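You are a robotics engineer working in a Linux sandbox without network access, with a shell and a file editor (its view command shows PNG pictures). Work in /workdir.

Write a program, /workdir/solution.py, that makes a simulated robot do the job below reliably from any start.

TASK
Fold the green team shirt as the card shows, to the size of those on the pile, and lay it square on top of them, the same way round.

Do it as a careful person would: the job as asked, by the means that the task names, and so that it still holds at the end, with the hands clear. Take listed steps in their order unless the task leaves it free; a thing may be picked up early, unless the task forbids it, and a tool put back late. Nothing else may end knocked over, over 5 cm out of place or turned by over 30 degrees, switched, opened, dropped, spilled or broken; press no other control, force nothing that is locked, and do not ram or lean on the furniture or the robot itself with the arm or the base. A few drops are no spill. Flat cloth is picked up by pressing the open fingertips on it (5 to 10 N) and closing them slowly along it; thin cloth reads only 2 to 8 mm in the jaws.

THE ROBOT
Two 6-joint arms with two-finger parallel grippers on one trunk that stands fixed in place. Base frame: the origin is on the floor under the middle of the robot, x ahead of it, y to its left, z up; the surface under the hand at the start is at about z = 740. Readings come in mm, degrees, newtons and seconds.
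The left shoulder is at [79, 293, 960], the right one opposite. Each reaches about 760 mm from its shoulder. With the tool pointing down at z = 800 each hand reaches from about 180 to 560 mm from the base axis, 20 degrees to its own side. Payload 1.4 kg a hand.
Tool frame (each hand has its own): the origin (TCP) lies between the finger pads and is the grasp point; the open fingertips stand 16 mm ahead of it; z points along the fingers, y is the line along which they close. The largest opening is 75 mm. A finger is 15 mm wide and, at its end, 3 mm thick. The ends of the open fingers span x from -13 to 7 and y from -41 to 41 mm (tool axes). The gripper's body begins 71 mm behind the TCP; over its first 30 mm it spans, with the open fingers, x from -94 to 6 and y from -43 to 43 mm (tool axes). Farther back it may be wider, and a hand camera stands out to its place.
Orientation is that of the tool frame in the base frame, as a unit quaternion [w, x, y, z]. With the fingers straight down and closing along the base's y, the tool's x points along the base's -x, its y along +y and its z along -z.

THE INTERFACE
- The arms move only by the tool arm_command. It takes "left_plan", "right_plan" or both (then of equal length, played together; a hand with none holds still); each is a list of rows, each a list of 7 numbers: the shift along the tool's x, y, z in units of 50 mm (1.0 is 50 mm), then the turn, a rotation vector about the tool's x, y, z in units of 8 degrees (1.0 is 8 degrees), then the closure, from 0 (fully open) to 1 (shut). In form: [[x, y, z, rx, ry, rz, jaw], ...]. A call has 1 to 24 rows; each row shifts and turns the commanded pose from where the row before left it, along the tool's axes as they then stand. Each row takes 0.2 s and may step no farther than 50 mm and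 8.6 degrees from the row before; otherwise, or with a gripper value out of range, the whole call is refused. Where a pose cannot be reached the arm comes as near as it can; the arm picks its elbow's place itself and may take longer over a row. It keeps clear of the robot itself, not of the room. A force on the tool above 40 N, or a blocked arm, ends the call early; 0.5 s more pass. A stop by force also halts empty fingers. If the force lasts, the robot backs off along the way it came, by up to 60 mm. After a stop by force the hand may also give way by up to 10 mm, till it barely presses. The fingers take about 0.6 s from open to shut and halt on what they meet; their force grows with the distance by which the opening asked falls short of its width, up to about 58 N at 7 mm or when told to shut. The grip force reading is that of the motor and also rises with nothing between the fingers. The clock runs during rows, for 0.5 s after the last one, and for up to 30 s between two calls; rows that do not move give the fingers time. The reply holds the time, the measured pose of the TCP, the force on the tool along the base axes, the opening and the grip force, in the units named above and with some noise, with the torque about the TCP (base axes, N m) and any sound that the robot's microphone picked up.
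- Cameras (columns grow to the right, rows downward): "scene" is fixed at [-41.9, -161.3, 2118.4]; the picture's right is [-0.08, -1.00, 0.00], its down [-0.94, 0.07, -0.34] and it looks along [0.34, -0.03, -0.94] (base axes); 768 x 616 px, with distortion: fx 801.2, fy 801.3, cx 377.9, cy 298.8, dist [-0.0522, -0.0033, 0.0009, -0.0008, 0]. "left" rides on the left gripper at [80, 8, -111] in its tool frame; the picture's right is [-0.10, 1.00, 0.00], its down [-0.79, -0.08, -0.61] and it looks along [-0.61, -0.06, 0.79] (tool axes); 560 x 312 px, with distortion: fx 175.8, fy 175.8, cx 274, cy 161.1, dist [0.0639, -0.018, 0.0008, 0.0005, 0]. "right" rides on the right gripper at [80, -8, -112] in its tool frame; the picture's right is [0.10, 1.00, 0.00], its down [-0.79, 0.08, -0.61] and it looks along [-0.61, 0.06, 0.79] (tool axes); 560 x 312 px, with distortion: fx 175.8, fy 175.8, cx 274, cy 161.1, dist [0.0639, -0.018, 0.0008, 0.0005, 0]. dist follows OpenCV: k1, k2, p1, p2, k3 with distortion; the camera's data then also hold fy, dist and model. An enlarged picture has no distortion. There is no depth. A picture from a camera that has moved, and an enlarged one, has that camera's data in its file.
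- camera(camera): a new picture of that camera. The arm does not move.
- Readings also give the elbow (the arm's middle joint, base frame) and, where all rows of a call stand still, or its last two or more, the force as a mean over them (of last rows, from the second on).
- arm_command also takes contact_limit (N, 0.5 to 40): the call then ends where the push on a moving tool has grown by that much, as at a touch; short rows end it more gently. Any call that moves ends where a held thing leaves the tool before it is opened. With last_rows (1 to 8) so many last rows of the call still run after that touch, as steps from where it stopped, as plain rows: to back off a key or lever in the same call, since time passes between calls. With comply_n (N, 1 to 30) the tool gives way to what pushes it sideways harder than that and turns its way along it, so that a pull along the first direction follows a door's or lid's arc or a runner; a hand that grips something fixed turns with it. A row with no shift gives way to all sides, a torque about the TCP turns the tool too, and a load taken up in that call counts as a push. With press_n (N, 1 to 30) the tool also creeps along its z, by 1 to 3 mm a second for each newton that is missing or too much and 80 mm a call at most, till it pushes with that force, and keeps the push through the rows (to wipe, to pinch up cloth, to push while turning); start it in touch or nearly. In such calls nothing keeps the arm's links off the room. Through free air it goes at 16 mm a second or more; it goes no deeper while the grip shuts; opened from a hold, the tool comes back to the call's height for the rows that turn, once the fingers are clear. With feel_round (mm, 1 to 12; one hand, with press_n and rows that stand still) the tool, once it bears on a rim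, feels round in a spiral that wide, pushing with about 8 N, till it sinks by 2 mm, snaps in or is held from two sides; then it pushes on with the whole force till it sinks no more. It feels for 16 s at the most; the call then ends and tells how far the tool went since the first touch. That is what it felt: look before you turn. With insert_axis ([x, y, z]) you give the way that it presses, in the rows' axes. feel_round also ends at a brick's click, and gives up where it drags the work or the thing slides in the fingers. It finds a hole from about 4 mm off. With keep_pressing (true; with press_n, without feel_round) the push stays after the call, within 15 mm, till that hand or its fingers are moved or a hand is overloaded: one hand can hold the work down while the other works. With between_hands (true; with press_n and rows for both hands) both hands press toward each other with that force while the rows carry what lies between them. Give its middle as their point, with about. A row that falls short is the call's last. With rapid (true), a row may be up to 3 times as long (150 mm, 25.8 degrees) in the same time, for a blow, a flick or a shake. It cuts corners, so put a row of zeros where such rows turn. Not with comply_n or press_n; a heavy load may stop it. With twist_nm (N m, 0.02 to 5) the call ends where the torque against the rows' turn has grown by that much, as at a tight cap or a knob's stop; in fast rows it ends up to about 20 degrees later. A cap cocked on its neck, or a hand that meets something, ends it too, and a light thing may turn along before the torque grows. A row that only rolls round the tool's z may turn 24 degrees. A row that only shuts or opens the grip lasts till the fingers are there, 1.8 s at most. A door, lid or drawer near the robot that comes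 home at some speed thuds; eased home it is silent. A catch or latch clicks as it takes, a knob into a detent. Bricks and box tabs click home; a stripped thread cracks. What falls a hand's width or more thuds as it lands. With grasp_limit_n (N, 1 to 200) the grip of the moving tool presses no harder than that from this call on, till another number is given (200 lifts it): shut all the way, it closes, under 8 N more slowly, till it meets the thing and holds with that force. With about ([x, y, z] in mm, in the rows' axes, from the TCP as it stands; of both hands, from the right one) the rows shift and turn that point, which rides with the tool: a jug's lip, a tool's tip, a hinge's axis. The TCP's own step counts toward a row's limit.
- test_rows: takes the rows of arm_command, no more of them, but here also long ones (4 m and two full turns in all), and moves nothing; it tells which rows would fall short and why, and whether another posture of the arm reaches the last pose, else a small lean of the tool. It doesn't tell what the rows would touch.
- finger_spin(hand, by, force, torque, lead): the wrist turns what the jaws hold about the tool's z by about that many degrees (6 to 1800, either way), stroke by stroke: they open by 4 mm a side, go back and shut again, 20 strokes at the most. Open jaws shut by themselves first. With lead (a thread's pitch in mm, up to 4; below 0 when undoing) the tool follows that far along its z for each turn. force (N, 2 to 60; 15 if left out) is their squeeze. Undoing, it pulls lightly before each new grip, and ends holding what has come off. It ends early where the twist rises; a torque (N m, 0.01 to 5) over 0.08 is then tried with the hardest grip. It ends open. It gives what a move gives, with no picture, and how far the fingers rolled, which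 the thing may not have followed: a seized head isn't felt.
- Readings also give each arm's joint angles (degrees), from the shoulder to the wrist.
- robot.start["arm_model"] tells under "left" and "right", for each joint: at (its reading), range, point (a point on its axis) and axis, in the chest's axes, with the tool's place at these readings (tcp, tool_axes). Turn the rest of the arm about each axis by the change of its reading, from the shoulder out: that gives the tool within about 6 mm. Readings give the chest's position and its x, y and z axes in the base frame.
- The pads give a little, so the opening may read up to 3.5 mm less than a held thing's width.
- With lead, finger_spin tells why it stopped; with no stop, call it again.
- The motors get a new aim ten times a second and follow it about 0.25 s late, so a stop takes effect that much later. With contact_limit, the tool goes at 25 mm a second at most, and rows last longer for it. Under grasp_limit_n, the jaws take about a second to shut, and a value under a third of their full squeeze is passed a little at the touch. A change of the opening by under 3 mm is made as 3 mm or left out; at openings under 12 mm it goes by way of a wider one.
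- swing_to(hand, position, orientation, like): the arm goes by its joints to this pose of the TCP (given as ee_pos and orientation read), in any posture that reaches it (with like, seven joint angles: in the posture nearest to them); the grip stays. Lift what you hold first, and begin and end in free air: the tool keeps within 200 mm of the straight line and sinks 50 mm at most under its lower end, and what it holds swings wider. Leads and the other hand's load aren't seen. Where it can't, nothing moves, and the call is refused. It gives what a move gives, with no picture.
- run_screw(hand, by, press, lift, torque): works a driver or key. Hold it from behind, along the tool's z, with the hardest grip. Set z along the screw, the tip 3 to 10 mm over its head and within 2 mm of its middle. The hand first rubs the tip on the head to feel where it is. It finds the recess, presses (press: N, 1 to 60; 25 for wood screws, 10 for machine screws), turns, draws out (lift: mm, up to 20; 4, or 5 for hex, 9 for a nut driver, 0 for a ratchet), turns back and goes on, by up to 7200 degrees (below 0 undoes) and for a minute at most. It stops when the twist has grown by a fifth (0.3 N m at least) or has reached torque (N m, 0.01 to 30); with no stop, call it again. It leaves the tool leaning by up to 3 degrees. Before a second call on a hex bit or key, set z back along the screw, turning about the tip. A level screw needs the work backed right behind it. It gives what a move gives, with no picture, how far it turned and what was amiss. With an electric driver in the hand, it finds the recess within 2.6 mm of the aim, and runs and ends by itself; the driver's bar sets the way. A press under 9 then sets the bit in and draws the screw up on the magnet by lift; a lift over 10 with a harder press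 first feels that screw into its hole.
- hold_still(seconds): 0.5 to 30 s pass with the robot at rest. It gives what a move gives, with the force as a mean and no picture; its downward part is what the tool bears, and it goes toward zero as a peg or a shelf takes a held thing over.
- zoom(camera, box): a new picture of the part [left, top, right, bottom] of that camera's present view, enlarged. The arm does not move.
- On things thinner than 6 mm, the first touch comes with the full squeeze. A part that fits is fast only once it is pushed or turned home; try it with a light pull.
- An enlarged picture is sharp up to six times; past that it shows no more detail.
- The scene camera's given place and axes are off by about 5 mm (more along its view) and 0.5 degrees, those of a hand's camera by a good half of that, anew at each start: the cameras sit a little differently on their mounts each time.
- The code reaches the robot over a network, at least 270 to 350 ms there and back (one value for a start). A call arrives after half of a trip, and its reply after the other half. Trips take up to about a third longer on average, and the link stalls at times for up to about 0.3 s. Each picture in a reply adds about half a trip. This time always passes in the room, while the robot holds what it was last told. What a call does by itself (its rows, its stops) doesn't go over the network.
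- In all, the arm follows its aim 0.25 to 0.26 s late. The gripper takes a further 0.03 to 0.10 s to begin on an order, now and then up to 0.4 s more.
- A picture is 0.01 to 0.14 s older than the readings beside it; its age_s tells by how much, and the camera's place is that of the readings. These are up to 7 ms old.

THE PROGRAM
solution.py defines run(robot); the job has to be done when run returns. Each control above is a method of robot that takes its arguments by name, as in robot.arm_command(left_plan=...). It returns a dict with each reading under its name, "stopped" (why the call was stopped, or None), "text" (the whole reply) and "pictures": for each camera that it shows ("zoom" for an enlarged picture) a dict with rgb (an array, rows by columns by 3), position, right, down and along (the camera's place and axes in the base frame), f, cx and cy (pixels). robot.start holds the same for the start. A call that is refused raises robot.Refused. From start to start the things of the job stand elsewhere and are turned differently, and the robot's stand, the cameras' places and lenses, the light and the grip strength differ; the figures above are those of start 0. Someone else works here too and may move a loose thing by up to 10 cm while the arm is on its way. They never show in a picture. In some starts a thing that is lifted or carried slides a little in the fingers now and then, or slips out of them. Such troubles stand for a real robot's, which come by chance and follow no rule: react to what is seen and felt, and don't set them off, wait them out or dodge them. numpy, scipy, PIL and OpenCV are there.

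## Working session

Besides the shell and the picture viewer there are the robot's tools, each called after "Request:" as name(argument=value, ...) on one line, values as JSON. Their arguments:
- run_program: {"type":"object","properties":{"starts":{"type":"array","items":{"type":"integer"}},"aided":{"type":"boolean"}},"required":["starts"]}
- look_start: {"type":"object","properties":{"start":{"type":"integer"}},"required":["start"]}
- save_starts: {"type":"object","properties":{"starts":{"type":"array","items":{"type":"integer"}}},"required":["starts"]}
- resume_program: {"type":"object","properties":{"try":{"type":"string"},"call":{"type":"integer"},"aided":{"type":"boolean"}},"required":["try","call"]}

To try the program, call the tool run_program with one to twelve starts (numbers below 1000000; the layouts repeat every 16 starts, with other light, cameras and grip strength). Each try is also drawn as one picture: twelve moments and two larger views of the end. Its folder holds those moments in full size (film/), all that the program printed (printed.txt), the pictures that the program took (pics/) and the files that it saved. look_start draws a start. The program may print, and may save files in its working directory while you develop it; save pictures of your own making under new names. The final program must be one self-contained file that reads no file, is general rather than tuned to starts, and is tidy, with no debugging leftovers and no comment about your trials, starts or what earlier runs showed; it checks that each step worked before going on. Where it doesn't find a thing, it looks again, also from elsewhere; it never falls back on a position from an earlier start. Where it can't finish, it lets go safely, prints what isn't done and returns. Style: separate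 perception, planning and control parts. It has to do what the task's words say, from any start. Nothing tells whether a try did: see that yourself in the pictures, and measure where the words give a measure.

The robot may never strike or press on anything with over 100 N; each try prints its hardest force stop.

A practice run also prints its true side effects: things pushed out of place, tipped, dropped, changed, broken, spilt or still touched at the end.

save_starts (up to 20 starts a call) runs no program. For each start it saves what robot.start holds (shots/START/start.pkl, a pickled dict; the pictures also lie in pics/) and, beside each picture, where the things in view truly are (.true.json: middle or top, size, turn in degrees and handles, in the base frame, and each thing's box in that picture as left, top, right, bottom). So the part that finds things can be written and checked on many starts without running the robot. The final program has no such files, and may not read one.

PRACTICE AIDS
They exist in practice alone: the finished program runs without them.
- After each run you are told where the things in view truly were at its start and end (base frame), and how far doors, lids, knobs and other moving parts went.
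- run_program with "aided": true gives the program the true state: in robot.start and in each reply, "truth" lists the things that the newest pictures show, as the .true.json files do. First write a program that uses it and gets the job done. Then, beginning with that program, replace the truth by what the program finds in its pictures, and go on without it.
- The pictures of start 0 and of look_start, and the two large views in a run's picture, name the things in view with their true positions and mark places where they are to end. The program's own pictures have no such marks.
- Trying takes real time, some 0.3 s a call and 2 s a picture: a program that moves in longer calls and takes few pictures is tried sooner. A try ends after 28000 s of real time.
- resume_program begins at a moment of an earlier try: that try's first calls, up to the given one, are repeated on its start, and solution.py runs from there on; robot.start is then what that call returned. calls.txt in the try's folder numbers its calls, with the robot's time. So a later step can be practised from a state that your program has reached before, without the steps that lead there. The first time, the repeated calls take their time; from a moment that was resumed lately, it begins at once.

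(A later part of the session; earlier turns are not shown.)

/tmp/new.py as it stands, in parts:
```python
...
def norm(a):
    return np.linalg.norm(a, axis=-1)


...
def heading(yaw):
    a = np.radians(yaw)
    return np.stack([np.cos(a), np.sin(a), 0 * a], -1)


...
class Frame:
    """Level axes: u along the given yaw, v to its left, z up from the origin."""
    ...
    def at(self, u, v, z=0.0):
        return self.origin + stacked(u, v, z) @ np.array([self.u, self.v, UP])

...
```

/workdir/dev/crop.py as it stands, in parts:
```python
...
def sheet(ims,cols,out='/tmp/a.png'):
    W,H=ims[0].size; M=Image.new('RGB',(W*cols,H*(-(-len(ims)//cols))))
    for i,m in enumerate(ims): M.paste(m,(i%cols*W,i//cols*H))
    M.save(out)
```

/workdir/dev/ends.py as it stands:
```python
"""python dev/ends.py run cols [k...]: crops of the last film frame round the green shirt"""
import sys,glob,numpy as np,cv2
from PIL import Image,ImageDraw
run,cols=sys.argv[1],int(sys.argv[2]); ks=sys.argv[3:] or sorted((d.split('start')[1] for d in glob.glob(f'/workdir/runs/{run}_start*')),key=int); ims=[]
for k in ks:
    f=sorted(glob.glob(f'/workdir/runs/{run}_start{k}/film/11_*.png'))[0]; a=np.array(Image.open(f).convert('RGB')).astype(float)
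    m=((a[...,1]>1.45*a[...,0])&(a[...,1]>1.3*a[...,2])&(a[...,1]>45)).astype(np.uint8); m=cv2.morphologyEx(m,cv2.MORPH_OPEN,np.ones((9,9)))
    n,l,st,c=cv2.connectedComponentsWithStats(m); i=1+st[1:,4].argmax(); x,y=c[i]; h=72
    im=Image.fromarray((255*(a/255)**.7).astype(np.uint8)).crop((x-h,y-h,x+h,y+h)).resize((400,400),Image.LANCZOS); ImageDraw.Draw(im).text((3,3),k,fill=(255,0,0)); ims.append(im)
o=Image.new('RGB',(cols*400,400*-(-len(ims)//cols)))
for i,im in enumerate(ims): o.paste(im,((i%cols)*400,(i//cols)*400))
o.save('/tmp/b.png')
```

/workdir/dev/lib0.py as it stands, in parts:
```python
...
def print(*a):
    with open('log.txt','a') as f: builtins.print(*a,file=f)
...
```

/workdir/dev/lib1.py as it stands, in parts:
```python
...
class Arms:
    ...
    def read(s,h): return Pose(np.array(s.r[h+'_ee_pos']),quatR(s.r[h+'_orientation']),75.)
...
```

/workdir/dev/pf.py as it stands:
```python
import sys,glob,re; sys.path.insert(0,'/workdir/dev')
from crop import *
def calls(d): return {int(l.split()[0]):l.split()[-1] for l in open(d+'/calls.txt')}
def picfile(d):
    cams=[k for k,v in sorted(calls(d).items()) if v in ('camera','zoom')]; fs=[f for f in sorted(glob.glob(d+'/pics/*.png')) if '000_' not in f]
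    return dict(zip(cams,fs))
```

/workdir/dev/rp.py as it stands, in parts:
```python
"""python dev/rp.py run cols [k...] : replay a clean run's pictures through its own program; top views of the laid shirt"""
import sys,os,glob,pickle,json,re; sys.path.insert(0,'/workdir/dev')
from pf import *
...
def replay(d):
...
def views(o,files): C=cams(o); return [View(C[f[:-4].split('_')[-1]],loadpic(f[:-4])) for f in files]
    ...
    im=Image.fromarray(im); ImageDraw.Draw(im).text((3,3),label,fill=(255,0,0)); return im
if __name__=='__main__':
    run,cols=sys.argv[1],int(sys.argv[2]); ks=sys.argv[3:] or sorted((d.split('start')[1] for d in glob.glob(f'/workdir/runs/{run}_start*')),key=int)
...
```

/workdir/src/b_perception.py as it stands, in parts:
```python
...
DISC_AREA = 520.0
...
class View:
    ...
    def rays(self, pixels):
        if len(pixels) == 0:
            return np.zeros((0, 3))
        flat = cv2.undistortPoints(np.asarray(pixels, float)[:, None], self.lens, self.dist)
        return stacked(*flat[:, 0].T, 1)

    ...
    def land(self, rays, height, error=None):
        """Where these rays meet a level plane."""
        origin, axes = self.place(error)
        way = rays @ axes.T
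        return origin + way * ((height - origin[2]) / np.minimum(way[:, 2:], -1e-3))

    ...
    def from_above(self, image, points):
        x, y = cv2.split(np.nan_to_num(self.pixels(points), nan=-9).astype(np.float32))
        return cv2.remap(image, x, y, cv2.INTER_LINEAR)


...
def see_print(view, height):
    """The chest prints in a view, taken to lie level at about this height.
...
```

Request:
run_program(starts=[443,445,446,447,449,450,452,453,455,456,457,458])

```text
start 443: the program ran to its end; ended at 321 s after 161 calls; force stops 0; side effects: none; picture: runs/039_start443/film.png
truly, at the start (base frame, mm): green team shirt middle [460.0, -67.0, 742.0], its own corners (two of the hem, then the upper outer ends) [[199.0, -248.0, 742.0], [201.0, 117.0, 743.0], [588.0, 207.0, 743.0], [585.0, -342.0, 743.0]], the middle of its top edge [684.0, -68.0, 742.0], 100% lying open; folded team shirt middle [393.0, -559.0, 792.0], turned -62.0 degrees; folded team shirt middle [399.0, -564.0, 771.0], turned -61.0 degrees; folded team shirt middle [401.0, -556.0, 750.0], turned -64.0 degrees
truly, at the end (base frame, mm): green team shirt middle [387.0, -554.0, 813.0], its own corners (two of the hem, then the upper outer ends) [[485.0, -488.0, 814.0], [491.0, -506.0, 815.0], [384.0, -519.0, 815.0], [415.0, -568.0, 810.0]], the middle of its top edge [487.0, -509.0, 817.0], 27% lying open
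The shirt lies folded on the pile.

start 445: the program ran to its end; ended at 312 s after 156 calls; force stops 0; side effects: none; picture: runs/039_start445/film.png
truly, at the start (base frame, mm): green team shirt middle [489.0, 52.0, 742.0], its own corners (two of the hem, then the upper outer ends) [[249.0, -156.0, 742.0], [212.0, 207.0, 743.0], [587.0, 338.0, 743.0], [643.0, -208.0, 743.0]], the middle of its top edge [712.0, 75.0, 742.0], 100% lying open; folded team shirt middle [319.0, -358.0, 792.0], turned -103.0 degrees; folded team shirt middle [320.0, -373.0, 771.0], turned -102.0 degrees; folded team shirt middle [327.0, -366.0, 750.0], turned -105.0 degrees
truly, at the end (base frame, mm): green team shirt middle [317.0, -343.0, 812.0], its own corners (two of the hem, then the upper outer ends) [[439.0, -339.0, 812.0], [419.0, -388.0, 816.0], [338.0, -319.0, 814.0], [329.0, -377.0, 810.0]], the middle of its top edge [412.0, -367.0, 808.0], 28% lying open; folded team shirt middle [323.0, -351.0, 792.0], turned -102.0 degrees; folded team shirt middle [324.0, -367.0, 771.0], turned -100.0 degrees; folded team shirt middle [330.0, -362.0, 750.0], turned -103.0 degrees
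The shirt lies folded on the pile.

start 446: the program ran to its end; ended at 292 s after 147 calls; force stops 0; side effects: none; picture: runs/039_start446/film.png
truly, at the start (base frame, mm): green team shirt middle [530.0, 168.0, 742.0], its own corners (two of the hem, then the upper outer ends) [[302.0, -53.0, 742.0], [245.0, 307.0, 743.0], [613.0, 458.0, 743.0], [698.0, -84.0, 743.0]], the middle of its top edge [751.0, 202.0, 742.0], 100% lying open; folded team shirt middle [439.0, -268.0, 792.0], turned -96.0 degrees; folded team shirt middle [441.0, -278.0, 771.0], turned -95.0 degrees; folded team shirt middle [447.0, -275.0, 750.0], turned -97.0 degrees
truly, at the end (base frame, mm): green team shirt middle [427.0, -258.0, 812.0], its own corners (two of the hem, then the upper outer ends) [[540.0, -239.0, 812.0], [536.0, -308.0, 813.0], [448.0, -234.0, 812.0], [439.0, -289.0, 809.0]], the middle of its top edge [535.0, -280.0, 810.0], 28% lying open; folded team shirt middle [430.0, -264.0, 792.0], turned -93.0 degrees; folded team shirt middle [432.0, -272.0, 771.0], turned -92.0 degrees; folded team shirt middle [438.0, -268.0, 750.0], turned -95.0 degrees
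The shirt lies folded on the pile.

start 447: the program ran to its end; ended at 312 s after 161 calls; force stops 0; side effects: none; picture: runs/039_start447/film.png
truly, at the start (base frame, mm): green team shirt middle [461.0, 25.0, 742.0], its own corners (two of the hem, then the upper outer ends) [[203.0, -160.0, 742.0], [199.0, 205.0, 743.0], [585.0, 301.0, 743.0], [591.0, -248.0, 743.0]], the middle of its top edge [685.0, 27.0, 742.0], 100% lying open; folded team shirt middle [361.0, -452.0, 792.0], turned -79.0 degrees; folded team shirt middle [367.0, -453.0, 771.0], turned -78.0 degrees; folded team shirt middle [372.0, -446.0, 750.0], turned -81.0 degrees
truly, at the end (base frame, mm): green team shirt middle [348.0, -444.0, 813.0], its own corners (two of the hem, then the upper outer ends) [[466.0, -397.0, 814.0], [438.0, -453.0, 822.0], [357.0, -423.0, 812.0], [383.0, -492.0, 811.0]], the middle of its top edge [452.0, -426.0, 810.0], 27% lying open; folded team shirt middle [355.0, -442.0, 792.0], turned -77.0 degrees; folded team shirt middle [362.0, -442.0, 771.0], turned -76.0 degrees; folded team shirt middle [366.0, -435.0, 750.0], turned -79.0 degrees
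The shirt lies folded on the pile.

start 449: the program ran to its end; ended at 305 s after 153 calls; force stops 0; side effects: none; picture: runs/039_start449/film.png
truly, at the start (base frame, mm): green team shirt middle [518.0, 131.0, 742.0], its own corners (two of the hem, then the upper outer ends) [[255.0, -47.0, 742.0], [262.0, 318.0, 743.0], [650.0, 403.0, 743.0], [640.0, -146.0, 743.0]], the middle of its top edge [742.0, 127.0, 742.0], 100% lying open; folded team shirt middle [454.0, -311.0, 792.0], turned -87.0 degrees; folded team shirt middle [461.0, -314.0, 771.0], turned -86.0 degrees; folded team shirt middle [465.0, -310.0, 750.0], turned -88.0 degrees
truly, at the end (base frame, mm): green team shirt middle [434.0, -299.0, 812.0], its own corners (two of the hem, then the upper outer ends) [[549.0, -255.0, 824.0], [559.0, -329.0, 822.0], [443.0, -258.0, 815.0], [444.0, -348.0, 812.0]], the middle of its top edge [542.0, -284.0, 817.0], 28% lying open; folded team shirt middle [446.0, -300.0, 792.0], turned -85.0 degrees; folded team shirt middle [452.0, -302.0, 771.0], turned -84.0 degrees; folded team shirt middle [457.0, -297.0, 750.0], turned -87.0 degrees
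The shirt lies folded on the pile.

start 450: the program ran to its end; ended at 340 s after 177 calls; force stops 0; side effects: none; picture: runs/039_start450/film.png
truly, at the start (base frame, mm): green team shirt middle [453.0, -38.0, 742.0], its own corners (two of the hem, then the upper outer ends) [[177.0, -195.0, 742.0], [212.0, 169.0, 743.0], [606.0, 223.0, 743.0], [553.0, -323.0, 743.0]], the middle of its top edge [676.0, -59.0, 742.0], 100% lying open; folded team shirt middle [411.0, -517.0, 792.0], turned -69.0 degrees; folded team shirt middle [417.0, -522.0, 771.0], turned -68.0 degrees; folded team shirt middle [420.0, -512.0, 750.0], turned -70.0 degrees
truly, at the end (base frame, mm): green team shirt middle [400.0, -508.0, 813.0], its own corners (two of the hem, then the upper outer ends) [[503.0, -434.0, 825.0], [521.0, -503.0, 820.0], [410.0, -489.0, 811.0], [430.0, -541.0, 811.0]], the middle of its top edge [501.0, -486.0, 818.0], 27% lying open; folded team shirt middle [413.0, -509.0, 792.0], turned -68.0 degrees; folded team shirt middle [420.0, -516.0, 771.0], turned -67.0 degrees; folded team shirt middle [423.0, -507.0, 750.0], turned -70.0 degrees; folding card middle [704.0, -594.0, 873.0], turned -88.0 degrees
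Not done: no chest print shows on top of the pile

start 452: the program ran to its end; ended at 329 s after 167 calls; force stops 0; side effects: none; picture: runs/039_start452/film.png
truly, at the start (base frame, mm): green team shirt middle [478.0, 63.0, 742.0], its own corners (two of the hem, then the upper outer ends) [[261.0, -169.0, 742.0], [186.0, 188.0, 743.0], [545.0, 358.0, 743.0], [659.0, -180.0, 743.0]], the middle of its top edge [697.0, 109.0, 742.0], 100% lying open; folded team shirt middle [355.0, -439.0, 792.0], turned -119.0 degrees; folded team shirt middle [354.0, -442.0, 771.0], turned -118.0 degrees; folded team shirt middle [362.0, -440.0, 750.0], turned -121.0 degrees
truly, at the end (base frame, mm): green team shirt middle [356.0, -424.0, 812.0], its own corners (two of the hem, then the upper outer ends) [[471.0, -455.0, 811.0], [444.0, -505.0, 812.0], [390.0, -405.0, 814.0], [348.0, -472.0, 812.0]], the middle of its top edge [453.0, -479.0, 811.0], 28% lying open; folded team shirt middle [354.0, -426.0, 792.0], turned -117.0 degrees; folded team shirt middle [353.0, -430.0, 771.0], turned -115.0 degrees; folded team shirt middle [361.0, -426.0, 750.0], turned -118.0 degrees
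The shirt lies folded on the pile.

start 453: the program ran to its end; ended at 304 s after 154 calls; force stops 0; side effects: none; picture: runs/039_start453/film.png
truly, at the start (base frame, mm): green team shirt middle [455.0, 145.0, 742.0], its own corners (two of the hem, then the upper outer ends) [[210.0, -57.0, 742.0], [182.0, 307.0, 743.0], [560.0, 428.0, 743.0], [603.0, -119.0, 743.0]], the middle of its top edge [678.0, 162.0, 742.0], 100% lying open; folded team shirt middle [323.0, -308.0, 792.0], turned -100.0 degrees; folded team shirt middle [324.0, -322.0, 771.0], turned -99.0 degrees; folded team shirt middle [331.0, -318.0, 750.0], turned -102.0 degrees
truly, at the end (base frame, mm): green team shirt middle [330.0, -304.0, 813.0], its own corners (two of the hem, then the upper outer ends) [[453.0, -293.0, 816.0], [436.0, -354.0, 811.0], [345.0, -263.0, 817.0], [342.0, -337.0, 811.0]], the middle of its top edge [440.0, -322.0, 820.0], 26% lying open; folded team shirt middle [329.0, -304.0, 792.0], turned -99.0 degrees; folded team shirt middle [331.0, -317.0, 771.0], turned -98.0 degrees; folded team shirt middle [337.0, -314.0, 750.0], turned -100.0 degrees
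The shirt lies folded on the pile.

start 455: the program ran to its end; ended at 297 s after 154 calls; force stops 0; side effects: none; picture: runs/039_start455/film.png
truly, at the start (base frame, mm): green team shirt middle [459.0, 166.0, 742.0], its own corners (two of the hem, then the upper outer ends) [[170.0, 34.0, 742.0], [237.0, 392.0, 743.0], [634.0, 412.0, 743.0], [533.0, -128.0, 743.0]], the middle of its top edge [679.0, 124.0, 742.0], 100% lying open; folded team shirt middle [320.0, -271.0, 792.0], turned -101.0 degrees; folded team shirt middle [321.0, -286.0, 771.0], turned -100.0 degrees; folded team shirt middle [327.0, -280.0, 750.0], turned -103.0 degrees
truly, at the end (base frame, mm): green team shirt middle [340.0, -255.0, 813.0], its own corners (two of the hem, then the upper outer ends) [[459.0, -277.0, 814.0], [430.0, -328.0, 824.0], [351.0, -234.0, 812.0], [326.0, -298.0, 812.0]], the middle of its top edge [447.0, -293.0, 819.0], 27% lying open; folded team shirt middle [326.0, -266.0, 792.0], turned -101.0 degrees; folded team shirt middle [327.0, -281.0, 771.0], turned -99.0 degrees; folded team shirt middle [334.0, -277.0, 750.0], turned -102.0 degrees
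The shirt lies folded on the pile.

start 456: the program ran to its end; ended at 300 s after 151 calls; force stops 0; side effects: none; picture: runs/039_start456/film.png
truly, at the start (base frame, mm): green team shirt middle [540.0, 71.0, 742.0], its own corners (two of the hem, then the upper outer ends) [[291.0, -126.0, 742.0], [271.0, 238.0, 743.0], [651.0, 352.0, 743.0], [682.0, -196.0, 743.0]], the middle of its top edge [764.0, 83.0, 742.0], 100% lying open; folded team shirt middle [434.0, -356.0, 792.0], turned -112.0 degrees; folded team shirt middle [433.0, -365.0, 771.0], turned -111.0 degrees; folded team shirt middle [441.0, -359.0, 750.0], turned -113.0 degrees
truly, at the end (base frame, mm): green team shirt middle [427.0, -347.0, 813.0], its own corners (two of the hem, then the upper outer ends) [[541.0, -358.0, 811.0], [522.0, -417.0, 819.0], [446.0, -339.0, 811.0], [427.0, -381.0, 811.0]], the middle of its top edge [534.0, -386.0, 810.0], 28% lying open; folded team shirt middle [430.0, -346.0, 792.0], turned -110.0 degrees; folded team shirt middle [430.0, -356.0, 771.0], turned -109.0 degrees; folded team shirt middle [437.0, -350.0, 750.0], turned -111.0 degrees
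The shirt lies folded on the pile.

start 457: the program ran to its end; ended at 298 s after 151 calls; force stops 0; side effects: none; picture: runs/039_start457/film.png
truly, at the start (base frame, mm): green team shirt middle [540.0, 155.0, 742.0], its own corners (two of the hem, then the upper outer ends) [[249.0, 27.0, 742.0], [321.0, 385.0, 743.0], [718.0, 399.0, 743.0], [610.0, -139.0, 743.0]], the middle of its top edge [759.0, 111.0, 742.0], 100% lying open; folded team shirt middle [418.0, -345.0, 792.0], turned -89.0 degrees; folded team shirt middle [424.0, -350.0, 771.0], turned -88.0 degrees; folded team shirt middle [426.0, -346.0, 750.0], turned -91.0 degrees
truly, at the end (base frame, mm): green team shirt middle [407.0, -336.0, 813.0], its own corners (two of the hem, then the upper outer ends) [[519.0, -310.0, 811.0], [529.0, -368.0, 812.0], [412.0, -297.0, 814.0], [406.0, -356.0, 807.0]], the middle of its top edge [520.0, -342.0, 810.0], 28% lying open; folded team shirt middle [412.0, -334.0, 792.0], turned -88.0 degrees; folded team shirt middle [419.0, -338.0, 771.0], turned -87.0 degrees; folded team shirt middle [422.0, -334.0, 750.0], turned -89.0 degrees
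The shirt lies folded on the pile.

start 458: the program ran to its end; ended at 315 s after 156 calls; force stops 0; side effects: none; picture: runs/039_start458/film.png
truly, at the start (base frame, mm): green team shirt middle [519.0, 63.0, 742.0], its own corners (two of the hem, then the upper outer ends) [[314.0, -179.0, 742.0], [221.0, 173.0, 743.0], [571.0, 361.0, 743.0], [712.0, -170.0, 743.0]], the middle of its top edge [735.0, 121.0, 742.0], 100% lying open; folded team shirt middle [361.0, -353.0, 792.0], turned -88.0 degrees; folded team shirt middle [368.0, -358.0, 771.0], turned -87.0 degrees; folded team shirt middle [370.0, -354.0, 750.0], turned -90.0 degrees
truly, at the end (base frame, mm): green team shirt middle [348.0, -350.0, 812.0], its own corners (two of the hem, then the upper outer ends) [[452.0, -311.0, 816.0], [468.0, -384.0, 813.0], [384.0, -320.0, 813.0], [352.0, -364.0, 807.0]], the middle of its top edge [463.0, -353.0, 810.0], 29% lying open; folded team shirt middle [361.0, -350.0, 792.0], turned -87.0 degrees; folded team shirt middle [368.0, -355.0, 771.0], turned -86.0 degrees; folded team shirt middle [372.0, -351.0, 750.0], turned -89.0 degrees
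The shirt lies folded on the pile.
```

```bash
cd /workdir; OMP_NUM_THREADS=1 python dev/rp.py 039 4; python dev/ends.py 039 4
```

```text
443 ok [] packet [[232.0, 206.0], [235.0, 211.0], [233.0, 210.0]] hang [[-2.0, -1.0, -2.0]] print [  9. -10.] 2 z 27
445 ok [] packet [[232.0, 219.0], [239.0, 222.0], [240.0, 221.0]] hang [[2.0, -3.0, 5.0]] print [-5.  6.] 1 z 23
446 ok [] packet [[238.0, 226.0], [246.0, 222.0], [245.0, 224.0]] hang [[4.0, -4.0, -0.0]] print [6. 2.] -4 z 23
447 ok [] packet [[225.0, 200.0], [231.0, 195.0], [230.0, 195.0]] hang [[-24.0, 0.0, -0.0]] print [-5.  4.] 0 z 26
449 ok [] packet [[230.0, 209.0], [238.0, 208.0], [238.0, 208.0]] hang [[-11.0, -0.0, 2.0]] print [-9.  4.] 6 z 25
450 ok ['no chest print shows on top of the pile'] packet [[232.0, 211.0], [236.0, 212.0], [235.0, 213.0]] hang [[-5.0, -1.0, -0.0]] print [-13.   2.] -5 z 29
452 ok [] packet [[236.0, 211.0], [244.0, 212.0], [242.0, 214.0], [243.0, 212.0]] hang [[7.0, -3.0, -2.0]] print [7. 4.] -1 z 23
453 ok [] packet [[233.0, 210.0], [243.0, 209.0], [242.0, 208.0]] hang [[2.0, 1.0, 1.0]] print [12.  1.] 2 z 25
455 ok [] packet [[236.0, 214.0], [238.0, 211.0], [238.0, 211.0]] hang [[-5.0, -4.0, 0.0]] print [24. 11.] -9 z 30
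456 ok [] packet [[235.0, 221.0], [243.0, 225.0], [242.0, 222.0]] hang [[3.0, -4.0, -3.0]] print [5. 1.] -2 z 25
457 ok [] packet [[236.0, 216.0], [241.0, 215.0], [241.0, 214.0]] hang [[5.0, 1.0, -3.0]] print [-0. -8.] 0 z 25
458 ok [] packet [[238.0, 217.0], [249.0, 216.0], [249.0, 217.0]] hang [[-5.0, 2.0, -6.0]] print [-6. -5.] 4 z 22
```

View /tmp/a.png

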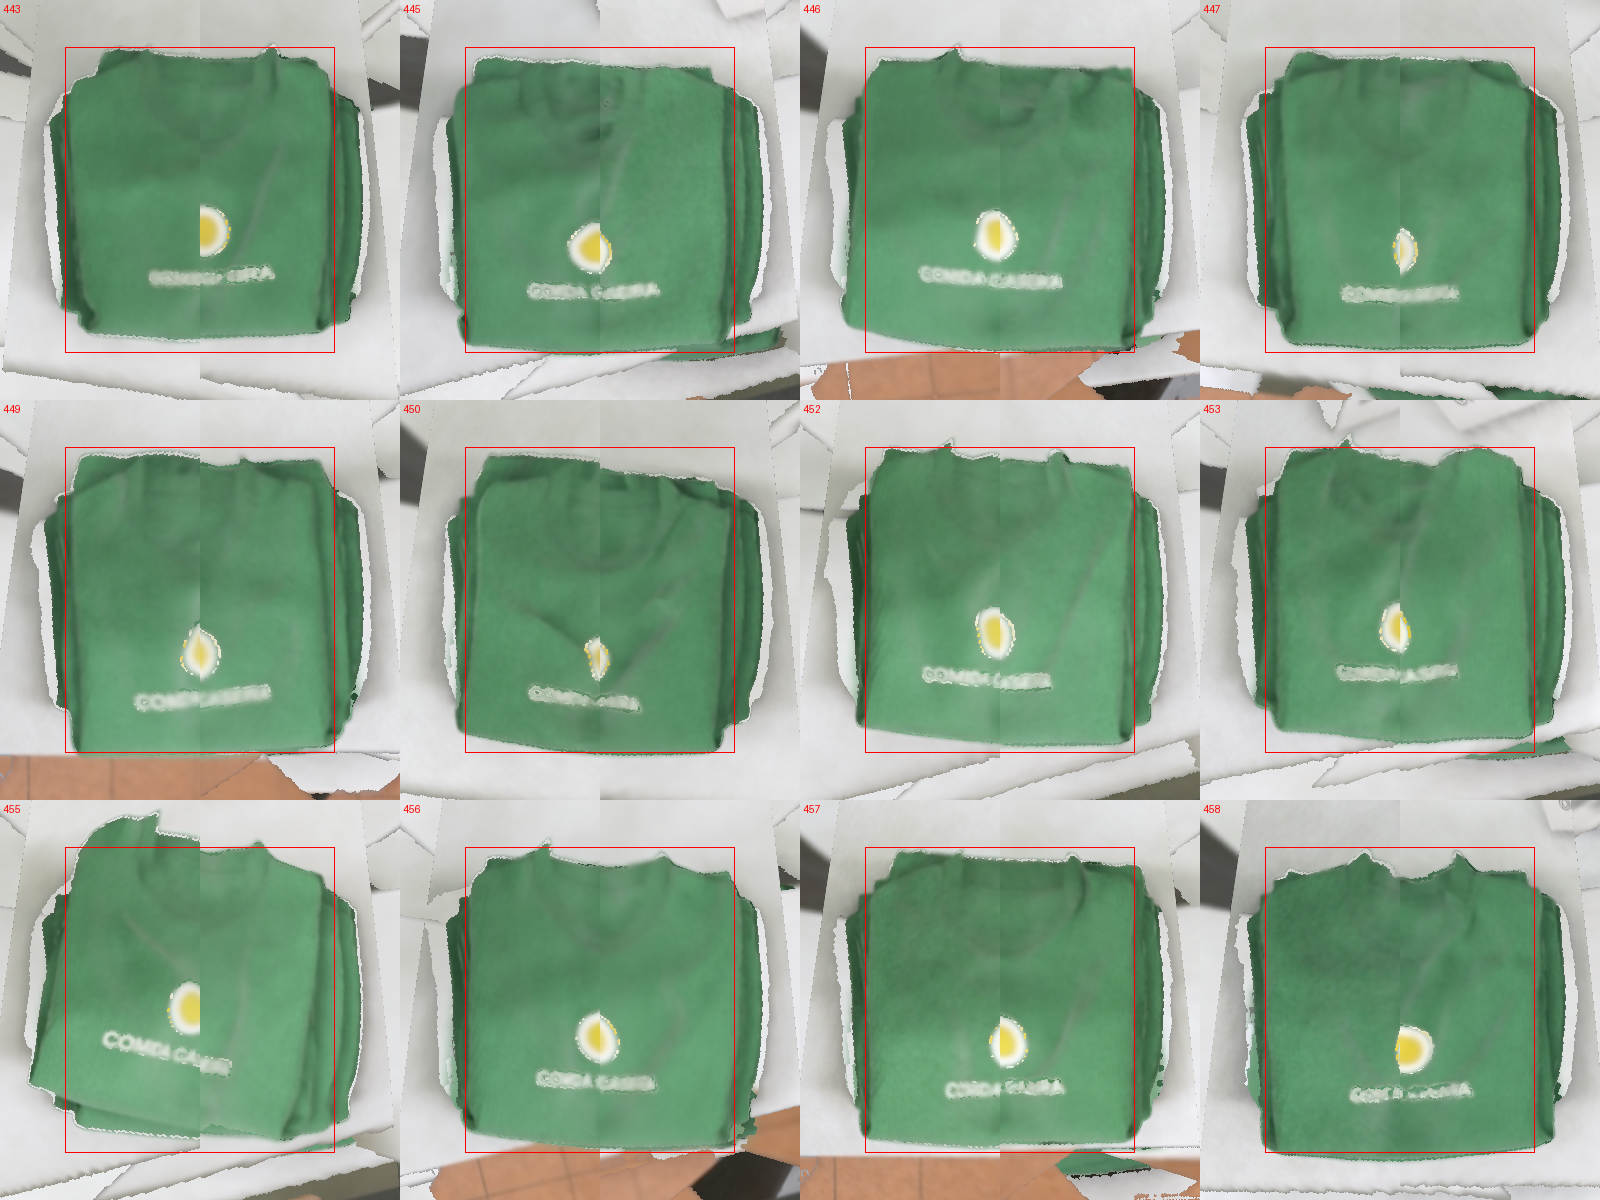

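View /tmp/b.png

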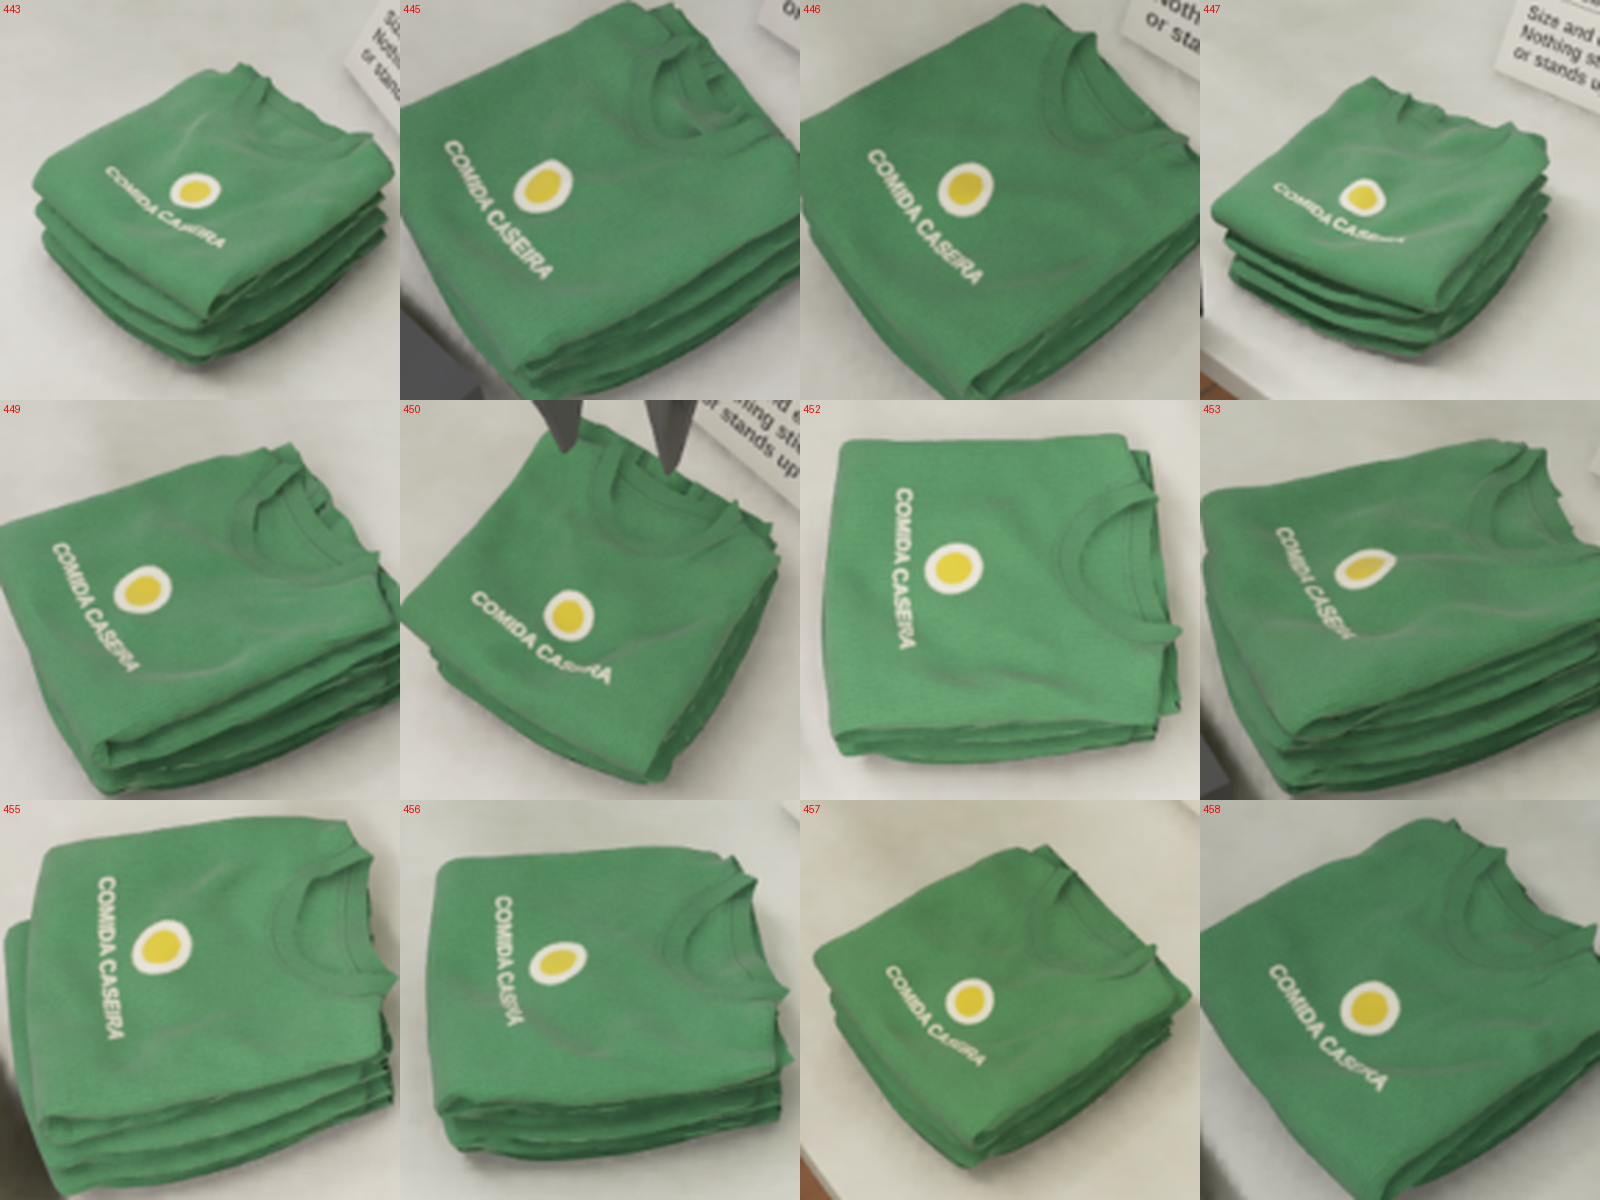

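```bash
cd /workdir; ls runs/039_start450/pics | grep png | tail -22; tail -45 runs/039_start455/calls.txt | cut -c1-200; ls runs/039_start455/film; cat dev/sh.py
```

```text
142_right.png
143_scene.png
145_left.png
146_right.png
147_scene.png
152_left.png
153_right.png
156_left.png
157_right.png
158_scene.png
173_left.png
174_right.png
175_scene.png
185_right.png
186_scene.png
188_right.png
191_right.png
192_scene.png
194_right.png
197_right.png
198_scene.png
200_right.png
110 194.1 s arm_command
111 198.3 s arm_command
112 199.7 s arm_command
113 201.9 s arm_command
114 206.4 s arm_command
115 206.7 s camera
116 207.2 s camera
117 207.6 s camera
118 210.4 s arm_command
119 210.7 s camera
120 211.2 s camera
121 211.7 s camera
122 212.2 s test_rows
123 215.2 s arm_command
124 219.4 s arm_command
125 221.6 s arm_command
126 221.9 s camera
127 222.4 s camera
128 227.4 s arm_command
129 227.7 s camera
130 228.2 s camera
131 228.7 s camera
132 233.2 s arm_command
133 237.2 s arm_command
134 241.2 s arm_command
135 246.9 s arm_command
136 251.3 s arm_command
137 254.1 s arm_command
138 257.9 s arm_command
139 260.2 s arm_command
140 262.8 s arm_command
141 267.2 s arm_command
142 272.9 s arm_command
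143 273.1 s camera
144 273.6 s camera
145 274.1 s camera
146 278.7 s arm_command
147 282.7 s arm_command
148 284.1 s arm_command
149 286.4 s arm_command
150 292.0 s arm_command
151 292.3 s camera
152 292.8 s camera
153 293.3 s camera
154 297.3 s arm_command
00_0s.png
01_22s.png
02_42s.png
03_69s.png
04_89s.png
05_111s.png
06_134s.png
07_162s.png
08_183s.png
09_227s.png
10_273s.png
11_297s.png
"""python dev/sh.py dir cols W name... : contact sheet of pictures (brightened)"""
import sys,glob
from PIL import Image,ImageDraw
import numpy as np
d,cols,W=sys.argv[1],int(sys.argv[2]),int(sys.argv[3]); ims=[]
for n in sys.argv[4:]:
    f=glob.glob(f'{d}/pics/{n}*.png')[0]; im=Image.open(f).convert('RGB')
    if 'scene' in f: im=im.crop((200,60,700,340))
    im=im.resize((W,int(W*.56)),Image.LANCZOS); im=Image.fromarray((255*(np.array(im)/255.)**.7).astype(np.uint8)); ImageDraw.Draw(im).text((3,3),f.split('/')[-1],fill=(255,0,0)); ims.append(im)
w,h=ims[0].size; o=Image.new('RGB',(cols*w,h*-(-len(ims)//cols)))
for i,im in enumerate(ims): o.paste(im,((i%cols)*w,(i//cols)*h))
o.save('/tmp/a.png')
```

View /workdir/runs/039_start455/film.png

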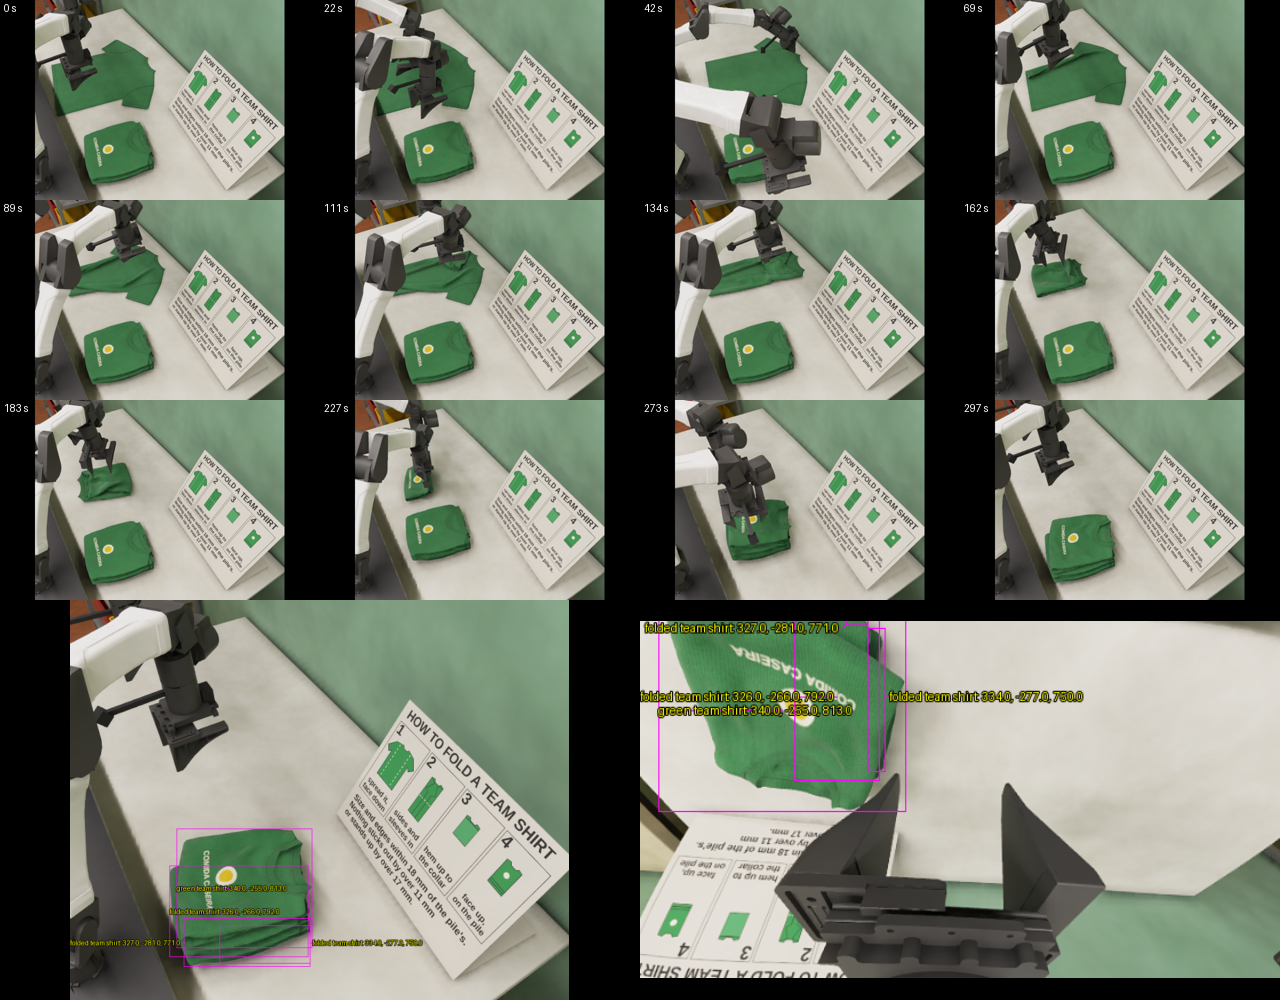

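```bash
cd /workdir; python dev/sh.py runs/039_start450 3 560 185 186 188 191 192 194 197 198 200; cp /tmp/a.png /tmp/c.png; ls runs/039_start455/pics | grep png | tail -14; cat > /tmp/w7.py <<'EOF'
import sys; sys.path.insert(0,'/workdir/dev')
exec(open('/workdir/dev/rp.py').read().split("if __name__")[0])
o=replay('/workdir/runs/039_start450'); F=o['files'][-9:]
for f,v in zip(F,views(o,F)):
    red, green, blue = cv2.split(v.rgb); height=827
    yellow = (blue < 0.55 * green) & (red > 0.92 * green) & (red > 70)
    _, _, stats, middles = cv2.connectedComponentsWithStats(yellow.astype(np.uint8))
    print(f[-14:],[(fr.origin.round(),round(fr.yaw)) for fr,_ in see_print(v,height)])
    for area, middle in zip(stats[1:, cv2.CC_STAT_AREA], middles[1:]):
        disc, right, below = v.land(v.rays(middle + np.eye(3, 2, -1)), height)
        pixel = np.sqrt(norm(np.cross(right - disc, below - disc)))
        if area>=5 and norm(disc[:2]-[400,-500])<150:
            ring = disc + np.array([[16], [26]])[..., None] * heading(np.arange(0, 360, 10))
            print('    ',area,middle.round(),disc.round(),round(area*pixel**2/DISC_AREA,2),v.from_above(v.greenness, ring)[1].mean(),np.median(v.from_above(v.pale, ring), 1),v.rgb[int(middle[1]),int(middle[0])].round())
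EOF
OMP_NUM_THREADS=1 python /tmp/w7.py
```

```text
141_left.png
142_right.png
143_scene.png
148_left.png
149_right.png
152_left.png
153_right.png
154_scene.png
169_left.png
170_right.png
171_scene.png
178_left.png
179_right.png
180_scene.png
/185_right.png []
     98 [256. 144.] [ 367. -516.  827.] 0.64 0.20395164 [158.0326    47.910538] [179. 161.  34.]
/186_scene.png []
     219 [375. 426.] [ 358. -518.  827.] 0.76 0.2014145 [164.20148   49.685013] [191. 162.  32.]
/188_right.png []
     214 [318.  98.] [ 369. -515.  827.] 0.71 0.20952448 [185.71121  52.53524] [194. 175.  37.]
/191_right.png []
     89 [243. 139.] [ 367. -517.  827.] 0.63 0.19825728 [185.38669  58.01848] [211. 190.  42.]
/192_scene.png []
     219 [375. 426.] [ 358. -518.  827.] 0.76 0.20174937 [164.56688   50.407543] [192. 164.  32.]
/194_right.png []
     200 [333.  97.] [ 369. -515.  827.] 0.71 0.20721176 [188.84473   53.327522] [197. 179.  37.]
/197_right.png []
     77 [252. 130.] [ 366. -517.  827.] 0.62 0.19833913 [183.6719    58.139534] [213. 193.  43.]
/198_scene.png []
     219 [375. 426.] [ 358. -518.  827.] 0.76 0.20265715 [164.1871    49.632786] [192. 164.  33.]
/200_right.png []
     165 [336. 100.] [ 368. -515.  827.] 0.69 0.20780396 [180.65866  51.74833] [195. 176.  38.]
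```

View /tmp/c.png

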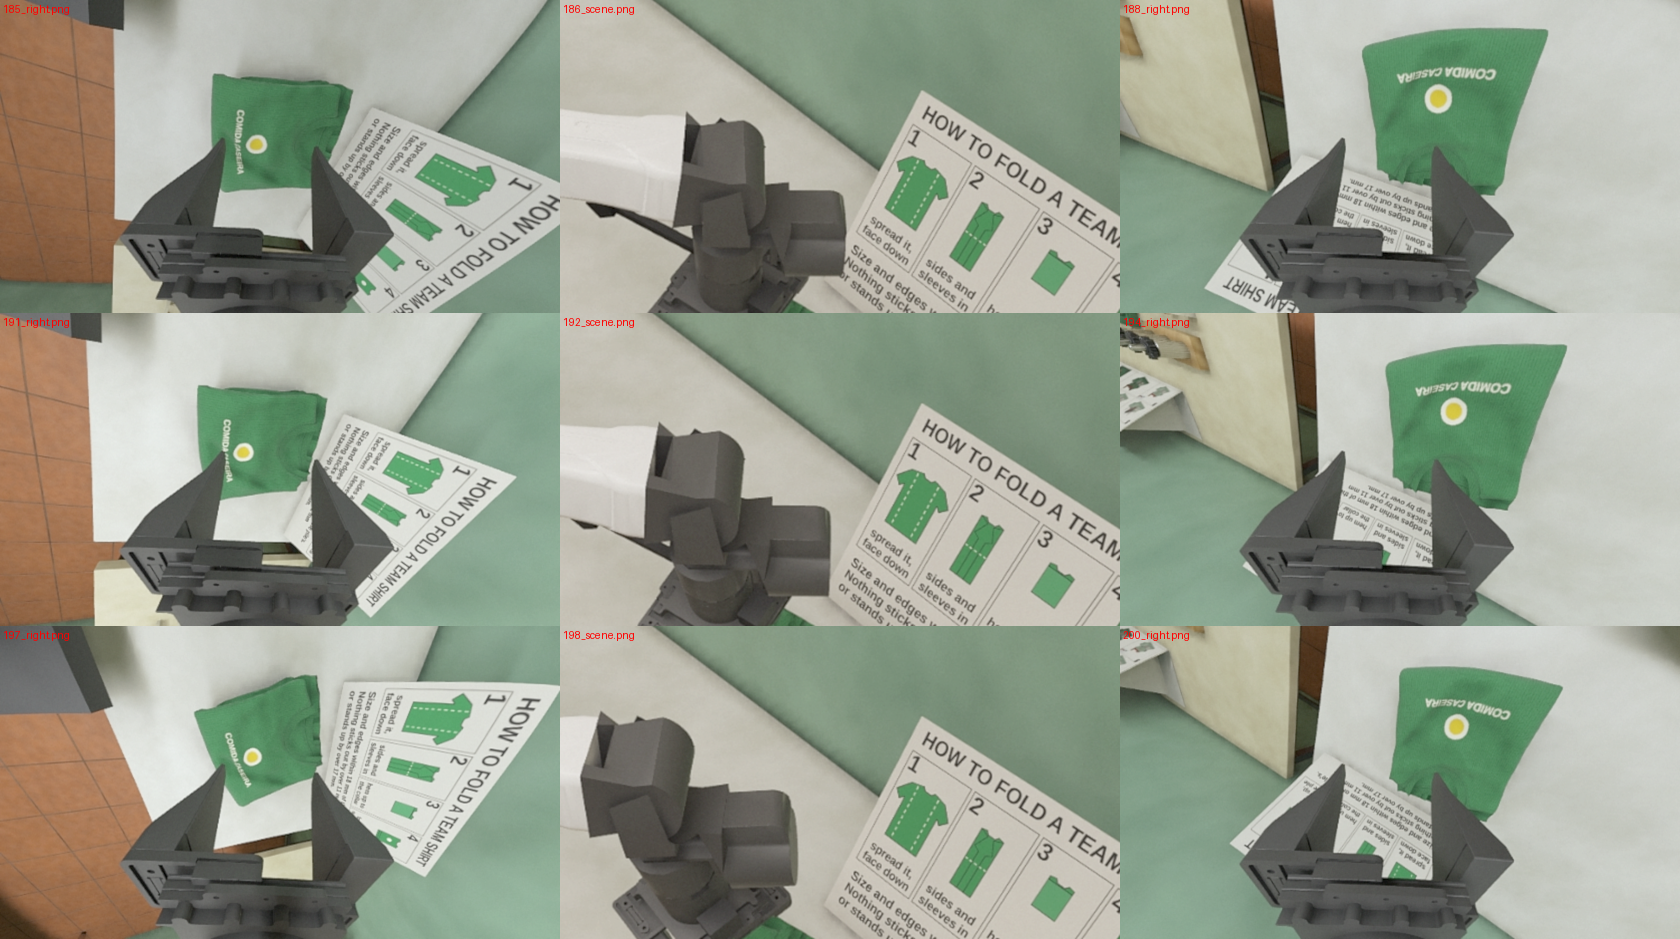

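```bash
cd /workdir; cat > /tmp/w7.py <<'EOF'
import sys; sys.path.insert(0,'/workdir/dev')
exec(open('/workdir/dev/rp.py').read().split("if __name__")[0])
np.set_printoptions(linewidth=200,suppress=True)
ims=[]
for d,sl in (('039_start450',slice(-9,-6)),('039_start450',slice(-12,-9)),('039_start453',slice(-3,None)),('039_start447',slice(-3,None))):
  o=replay('/workdir/runs/'+d); F=o['files'][sl]
  for f,v in zip(F,views(o,F)):
    red, green, blue = cv2.split(v.rgb); height=827
    yellow = (blue < 0.55 * green) & (red > 0.92 * green) & (red > 70)
    _, _, stats, middles = cv2.connectedComponentsWithStats(yellow.astype(np.uint8))
    for area, middle in zip(stats[1:, cv2.CC_STAT_AREA], middles[1:]):
        disc, right, below = v.land(v.rays(middle + np.eye(3, 2, -1)), height)
        pixel = np.sqrt(norm(np.cross(right - disc, below - disc)))
        if area>=25 and .45<area*pixel**2/DISC_AREA<1.8 and 250<disc[0]<500 and disc[1]<-100:
            ring = disc + np.array([[16], [26]])[..., None] * heading(np.arange(0, 360, 10))
            white, ground = np.median(v.from_above(v.pale, ring), 1)
            yaws = np.arange(0, 360, 2.0)
            reach, along = np.arange(-54, -17, 2.0), np.r_[-56:-19:2, 20:57:2]
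            grid = (disc + reach[:, None, None, None] * heading(yaws)[:, None] + along[:, None] * heading(yaws + 90)[:, None])
            ink = v.from_above(v.pale, grid.reshape(len(reach), -1, 3))
            ink = ink.reshape(len(reach), len(yaws), 2, -1).mean(-1) - ground
            line = (ink[7:12].mean(0) - np.maximum(ink[:3].mean(0), ink[-3:].mean(0))).min(-1)
            print(f[-14:],round(area*pixel**2/DISC_AREA,2),round(line.max()/(white-ground),3),yaws[line.argmax()]); print(ink[:,line.argmax()].T.round().astype(int))
            U,W=np.meshgrid(np.arange(80,-80,-.5),np.arange(80,-80,-.5),indexing='ij'); ims.append(Image.fromarray(v.from_above(v.rgb,Frame(disc,20,height).at(U,W)).astype(np.uint8)))
sheet(ims,4)
EOF
OMP_NUM_THREADS=1 python /tmp/w7.py
```

```text
/185_right.png 0.64 0.119 16.0
[[ 2  2  1  0  0 -1 -2 -1  0  7 28 53 66 68 58 38 17  1 -6]
 [ 3  3  2  2  1  1  0  0  3 18 49 75 76 70 65 44 15 -1 -4]]
/186_scene.png 0.76 0.004 122.0
[[-7 -7 -7 -7 -7 -7 -7 -7 -7 -7 -7 -6 -6 -6 -7 -7 -7 -7 -8]
 [ 1  1  1  1  2  5 18 30 29 24 21 22 22 15 12 10  8  8  9]]
/188_right.png 0.69 0.0 0.0
[[-56 -56 -56 -56 -56 -56 -56 -56 -56 -56 -56 -56 -56 -56 -56 -56 -56 -56 -56]
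 [ 58  60  60  61  62  64  68  71  74  76  78  78  76  72  69  66  64  63  62]]
/188_right.png 0.71 0.08 18.0
[[ 4  3  4  3  3  2  2  1  1  6 30 64 80 82 62 40 17  0 -4]
 [ 1  0  0  0  0  0  0 -1 -1  7 34 62 83 83 79 63 31  3 -5]]
s/173_left.png 0.55 0.588 2.0
[[ -7  -7  -7  -8  -7  -6  -4   5  29  57  72  73  67  52  21  -1  -9 -10 -11]
 [  0   0   0   0   2   3   4  10  34  66  71  66  68  58  30   8   2   0  -1]]
/174_right.png 0.81 0.26 2.0
[[ 4  4  4  4  5  6  7  9 16 35 56 67 66 58 42 21  9  6  5]
 [-7 -8 -8 -9 -9 -8 -6  1 23 54 75 80 80 69 42 16  6  5  5]]
/175_scene.png 0.89 0.221 2.0
[[ 6  6  7  8  8  8 10 15 24 31 39 48 51 47 38 25 13  8  5]
 [-2 -3 -4 -4 -5 -5 -4  0 11 32 55 67 69 65 48 24  7  2  2]]
s/177_left.png 0.94 0.512 354.0
[[ -9 -10 -11 -11 -10  -7   1  20  46  63  67  61  46  22   3  -2  -1   0   2]
 [ -4  -6  -7  -8  -8  -8  -4  13  43  63  64  64  57  30   4  -3  -4  -4  -4]]
/178_right.png 0.5 0.48 354.0
[[ 5  5  4  4  4  4  4 10 29 52 61 58 56 41 15  3  0  0  0]
 [-2 -3 -4 -4 -4 -5 -2  8 30 52 58 54 51 38 16  3 -1 -1 -1]]
/179_scene.png 0.56 0.381 356.0
[[12 12 12 11 10  9  9 21 45 51 60 60 51 16  8  6  4  3  3]
 [ 1  1  1  1  1  1  1  2 10 31 58 65 56 47 29  6  0  0 -1]]
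/183_right.png 0.56 -0.0 302.0
[[ 6  7  8 10 13 15 18 21 23 24 26 27 24 16  8  3  0 -2 -5]
 [-5 -4 -3 -3 -3 -2 -2 -2 -2 -1 -1 -1 -1 -1 -1 -1 -2 -2 -1]]
/184_scene.png 0.82 0.352 6.0
[[ -4  -3  -2  -2  -2   1   8  18  27  34  37  36  27  16  10   6   1  -3  -5]
 [-11 -10 -11 -10 -10 -10  -9  -3  12  36  55  60  52  32  10  -1  -3  -2  -2]]
/186_right.png 0.7 0.415 14.0
[[-1 -2 -2 -4 -4 -4 -2 17 50 75 83 80 61 24  2 -2 -2 -2 -1]
 [-1 -1 -1 -1 -1 -2 -2  5 30 64 83 82 81 73 43  8 -4 -6 -6]]
/186_right.png 1.01 1.539 320.0
[[-23 -23 -24 -24 -24 -23 -23 -22 -21 -19 -18 -16 -15 -13 -12 -12 -14 -16 -18]
 [ 82  82  82  81  81  81  80  80  79  78  77  75  74  73  71  70  68  66  63]]
/186_right.png 0.59 0.11 204.0
[[59 58 58 58 58 59 59 58 58 57 57 56 56 55 55 53 51 49 47]
 [55 55 56 56 57 57 57 58 58 57 57 56 55 55 55 54 53 52 49]]
```

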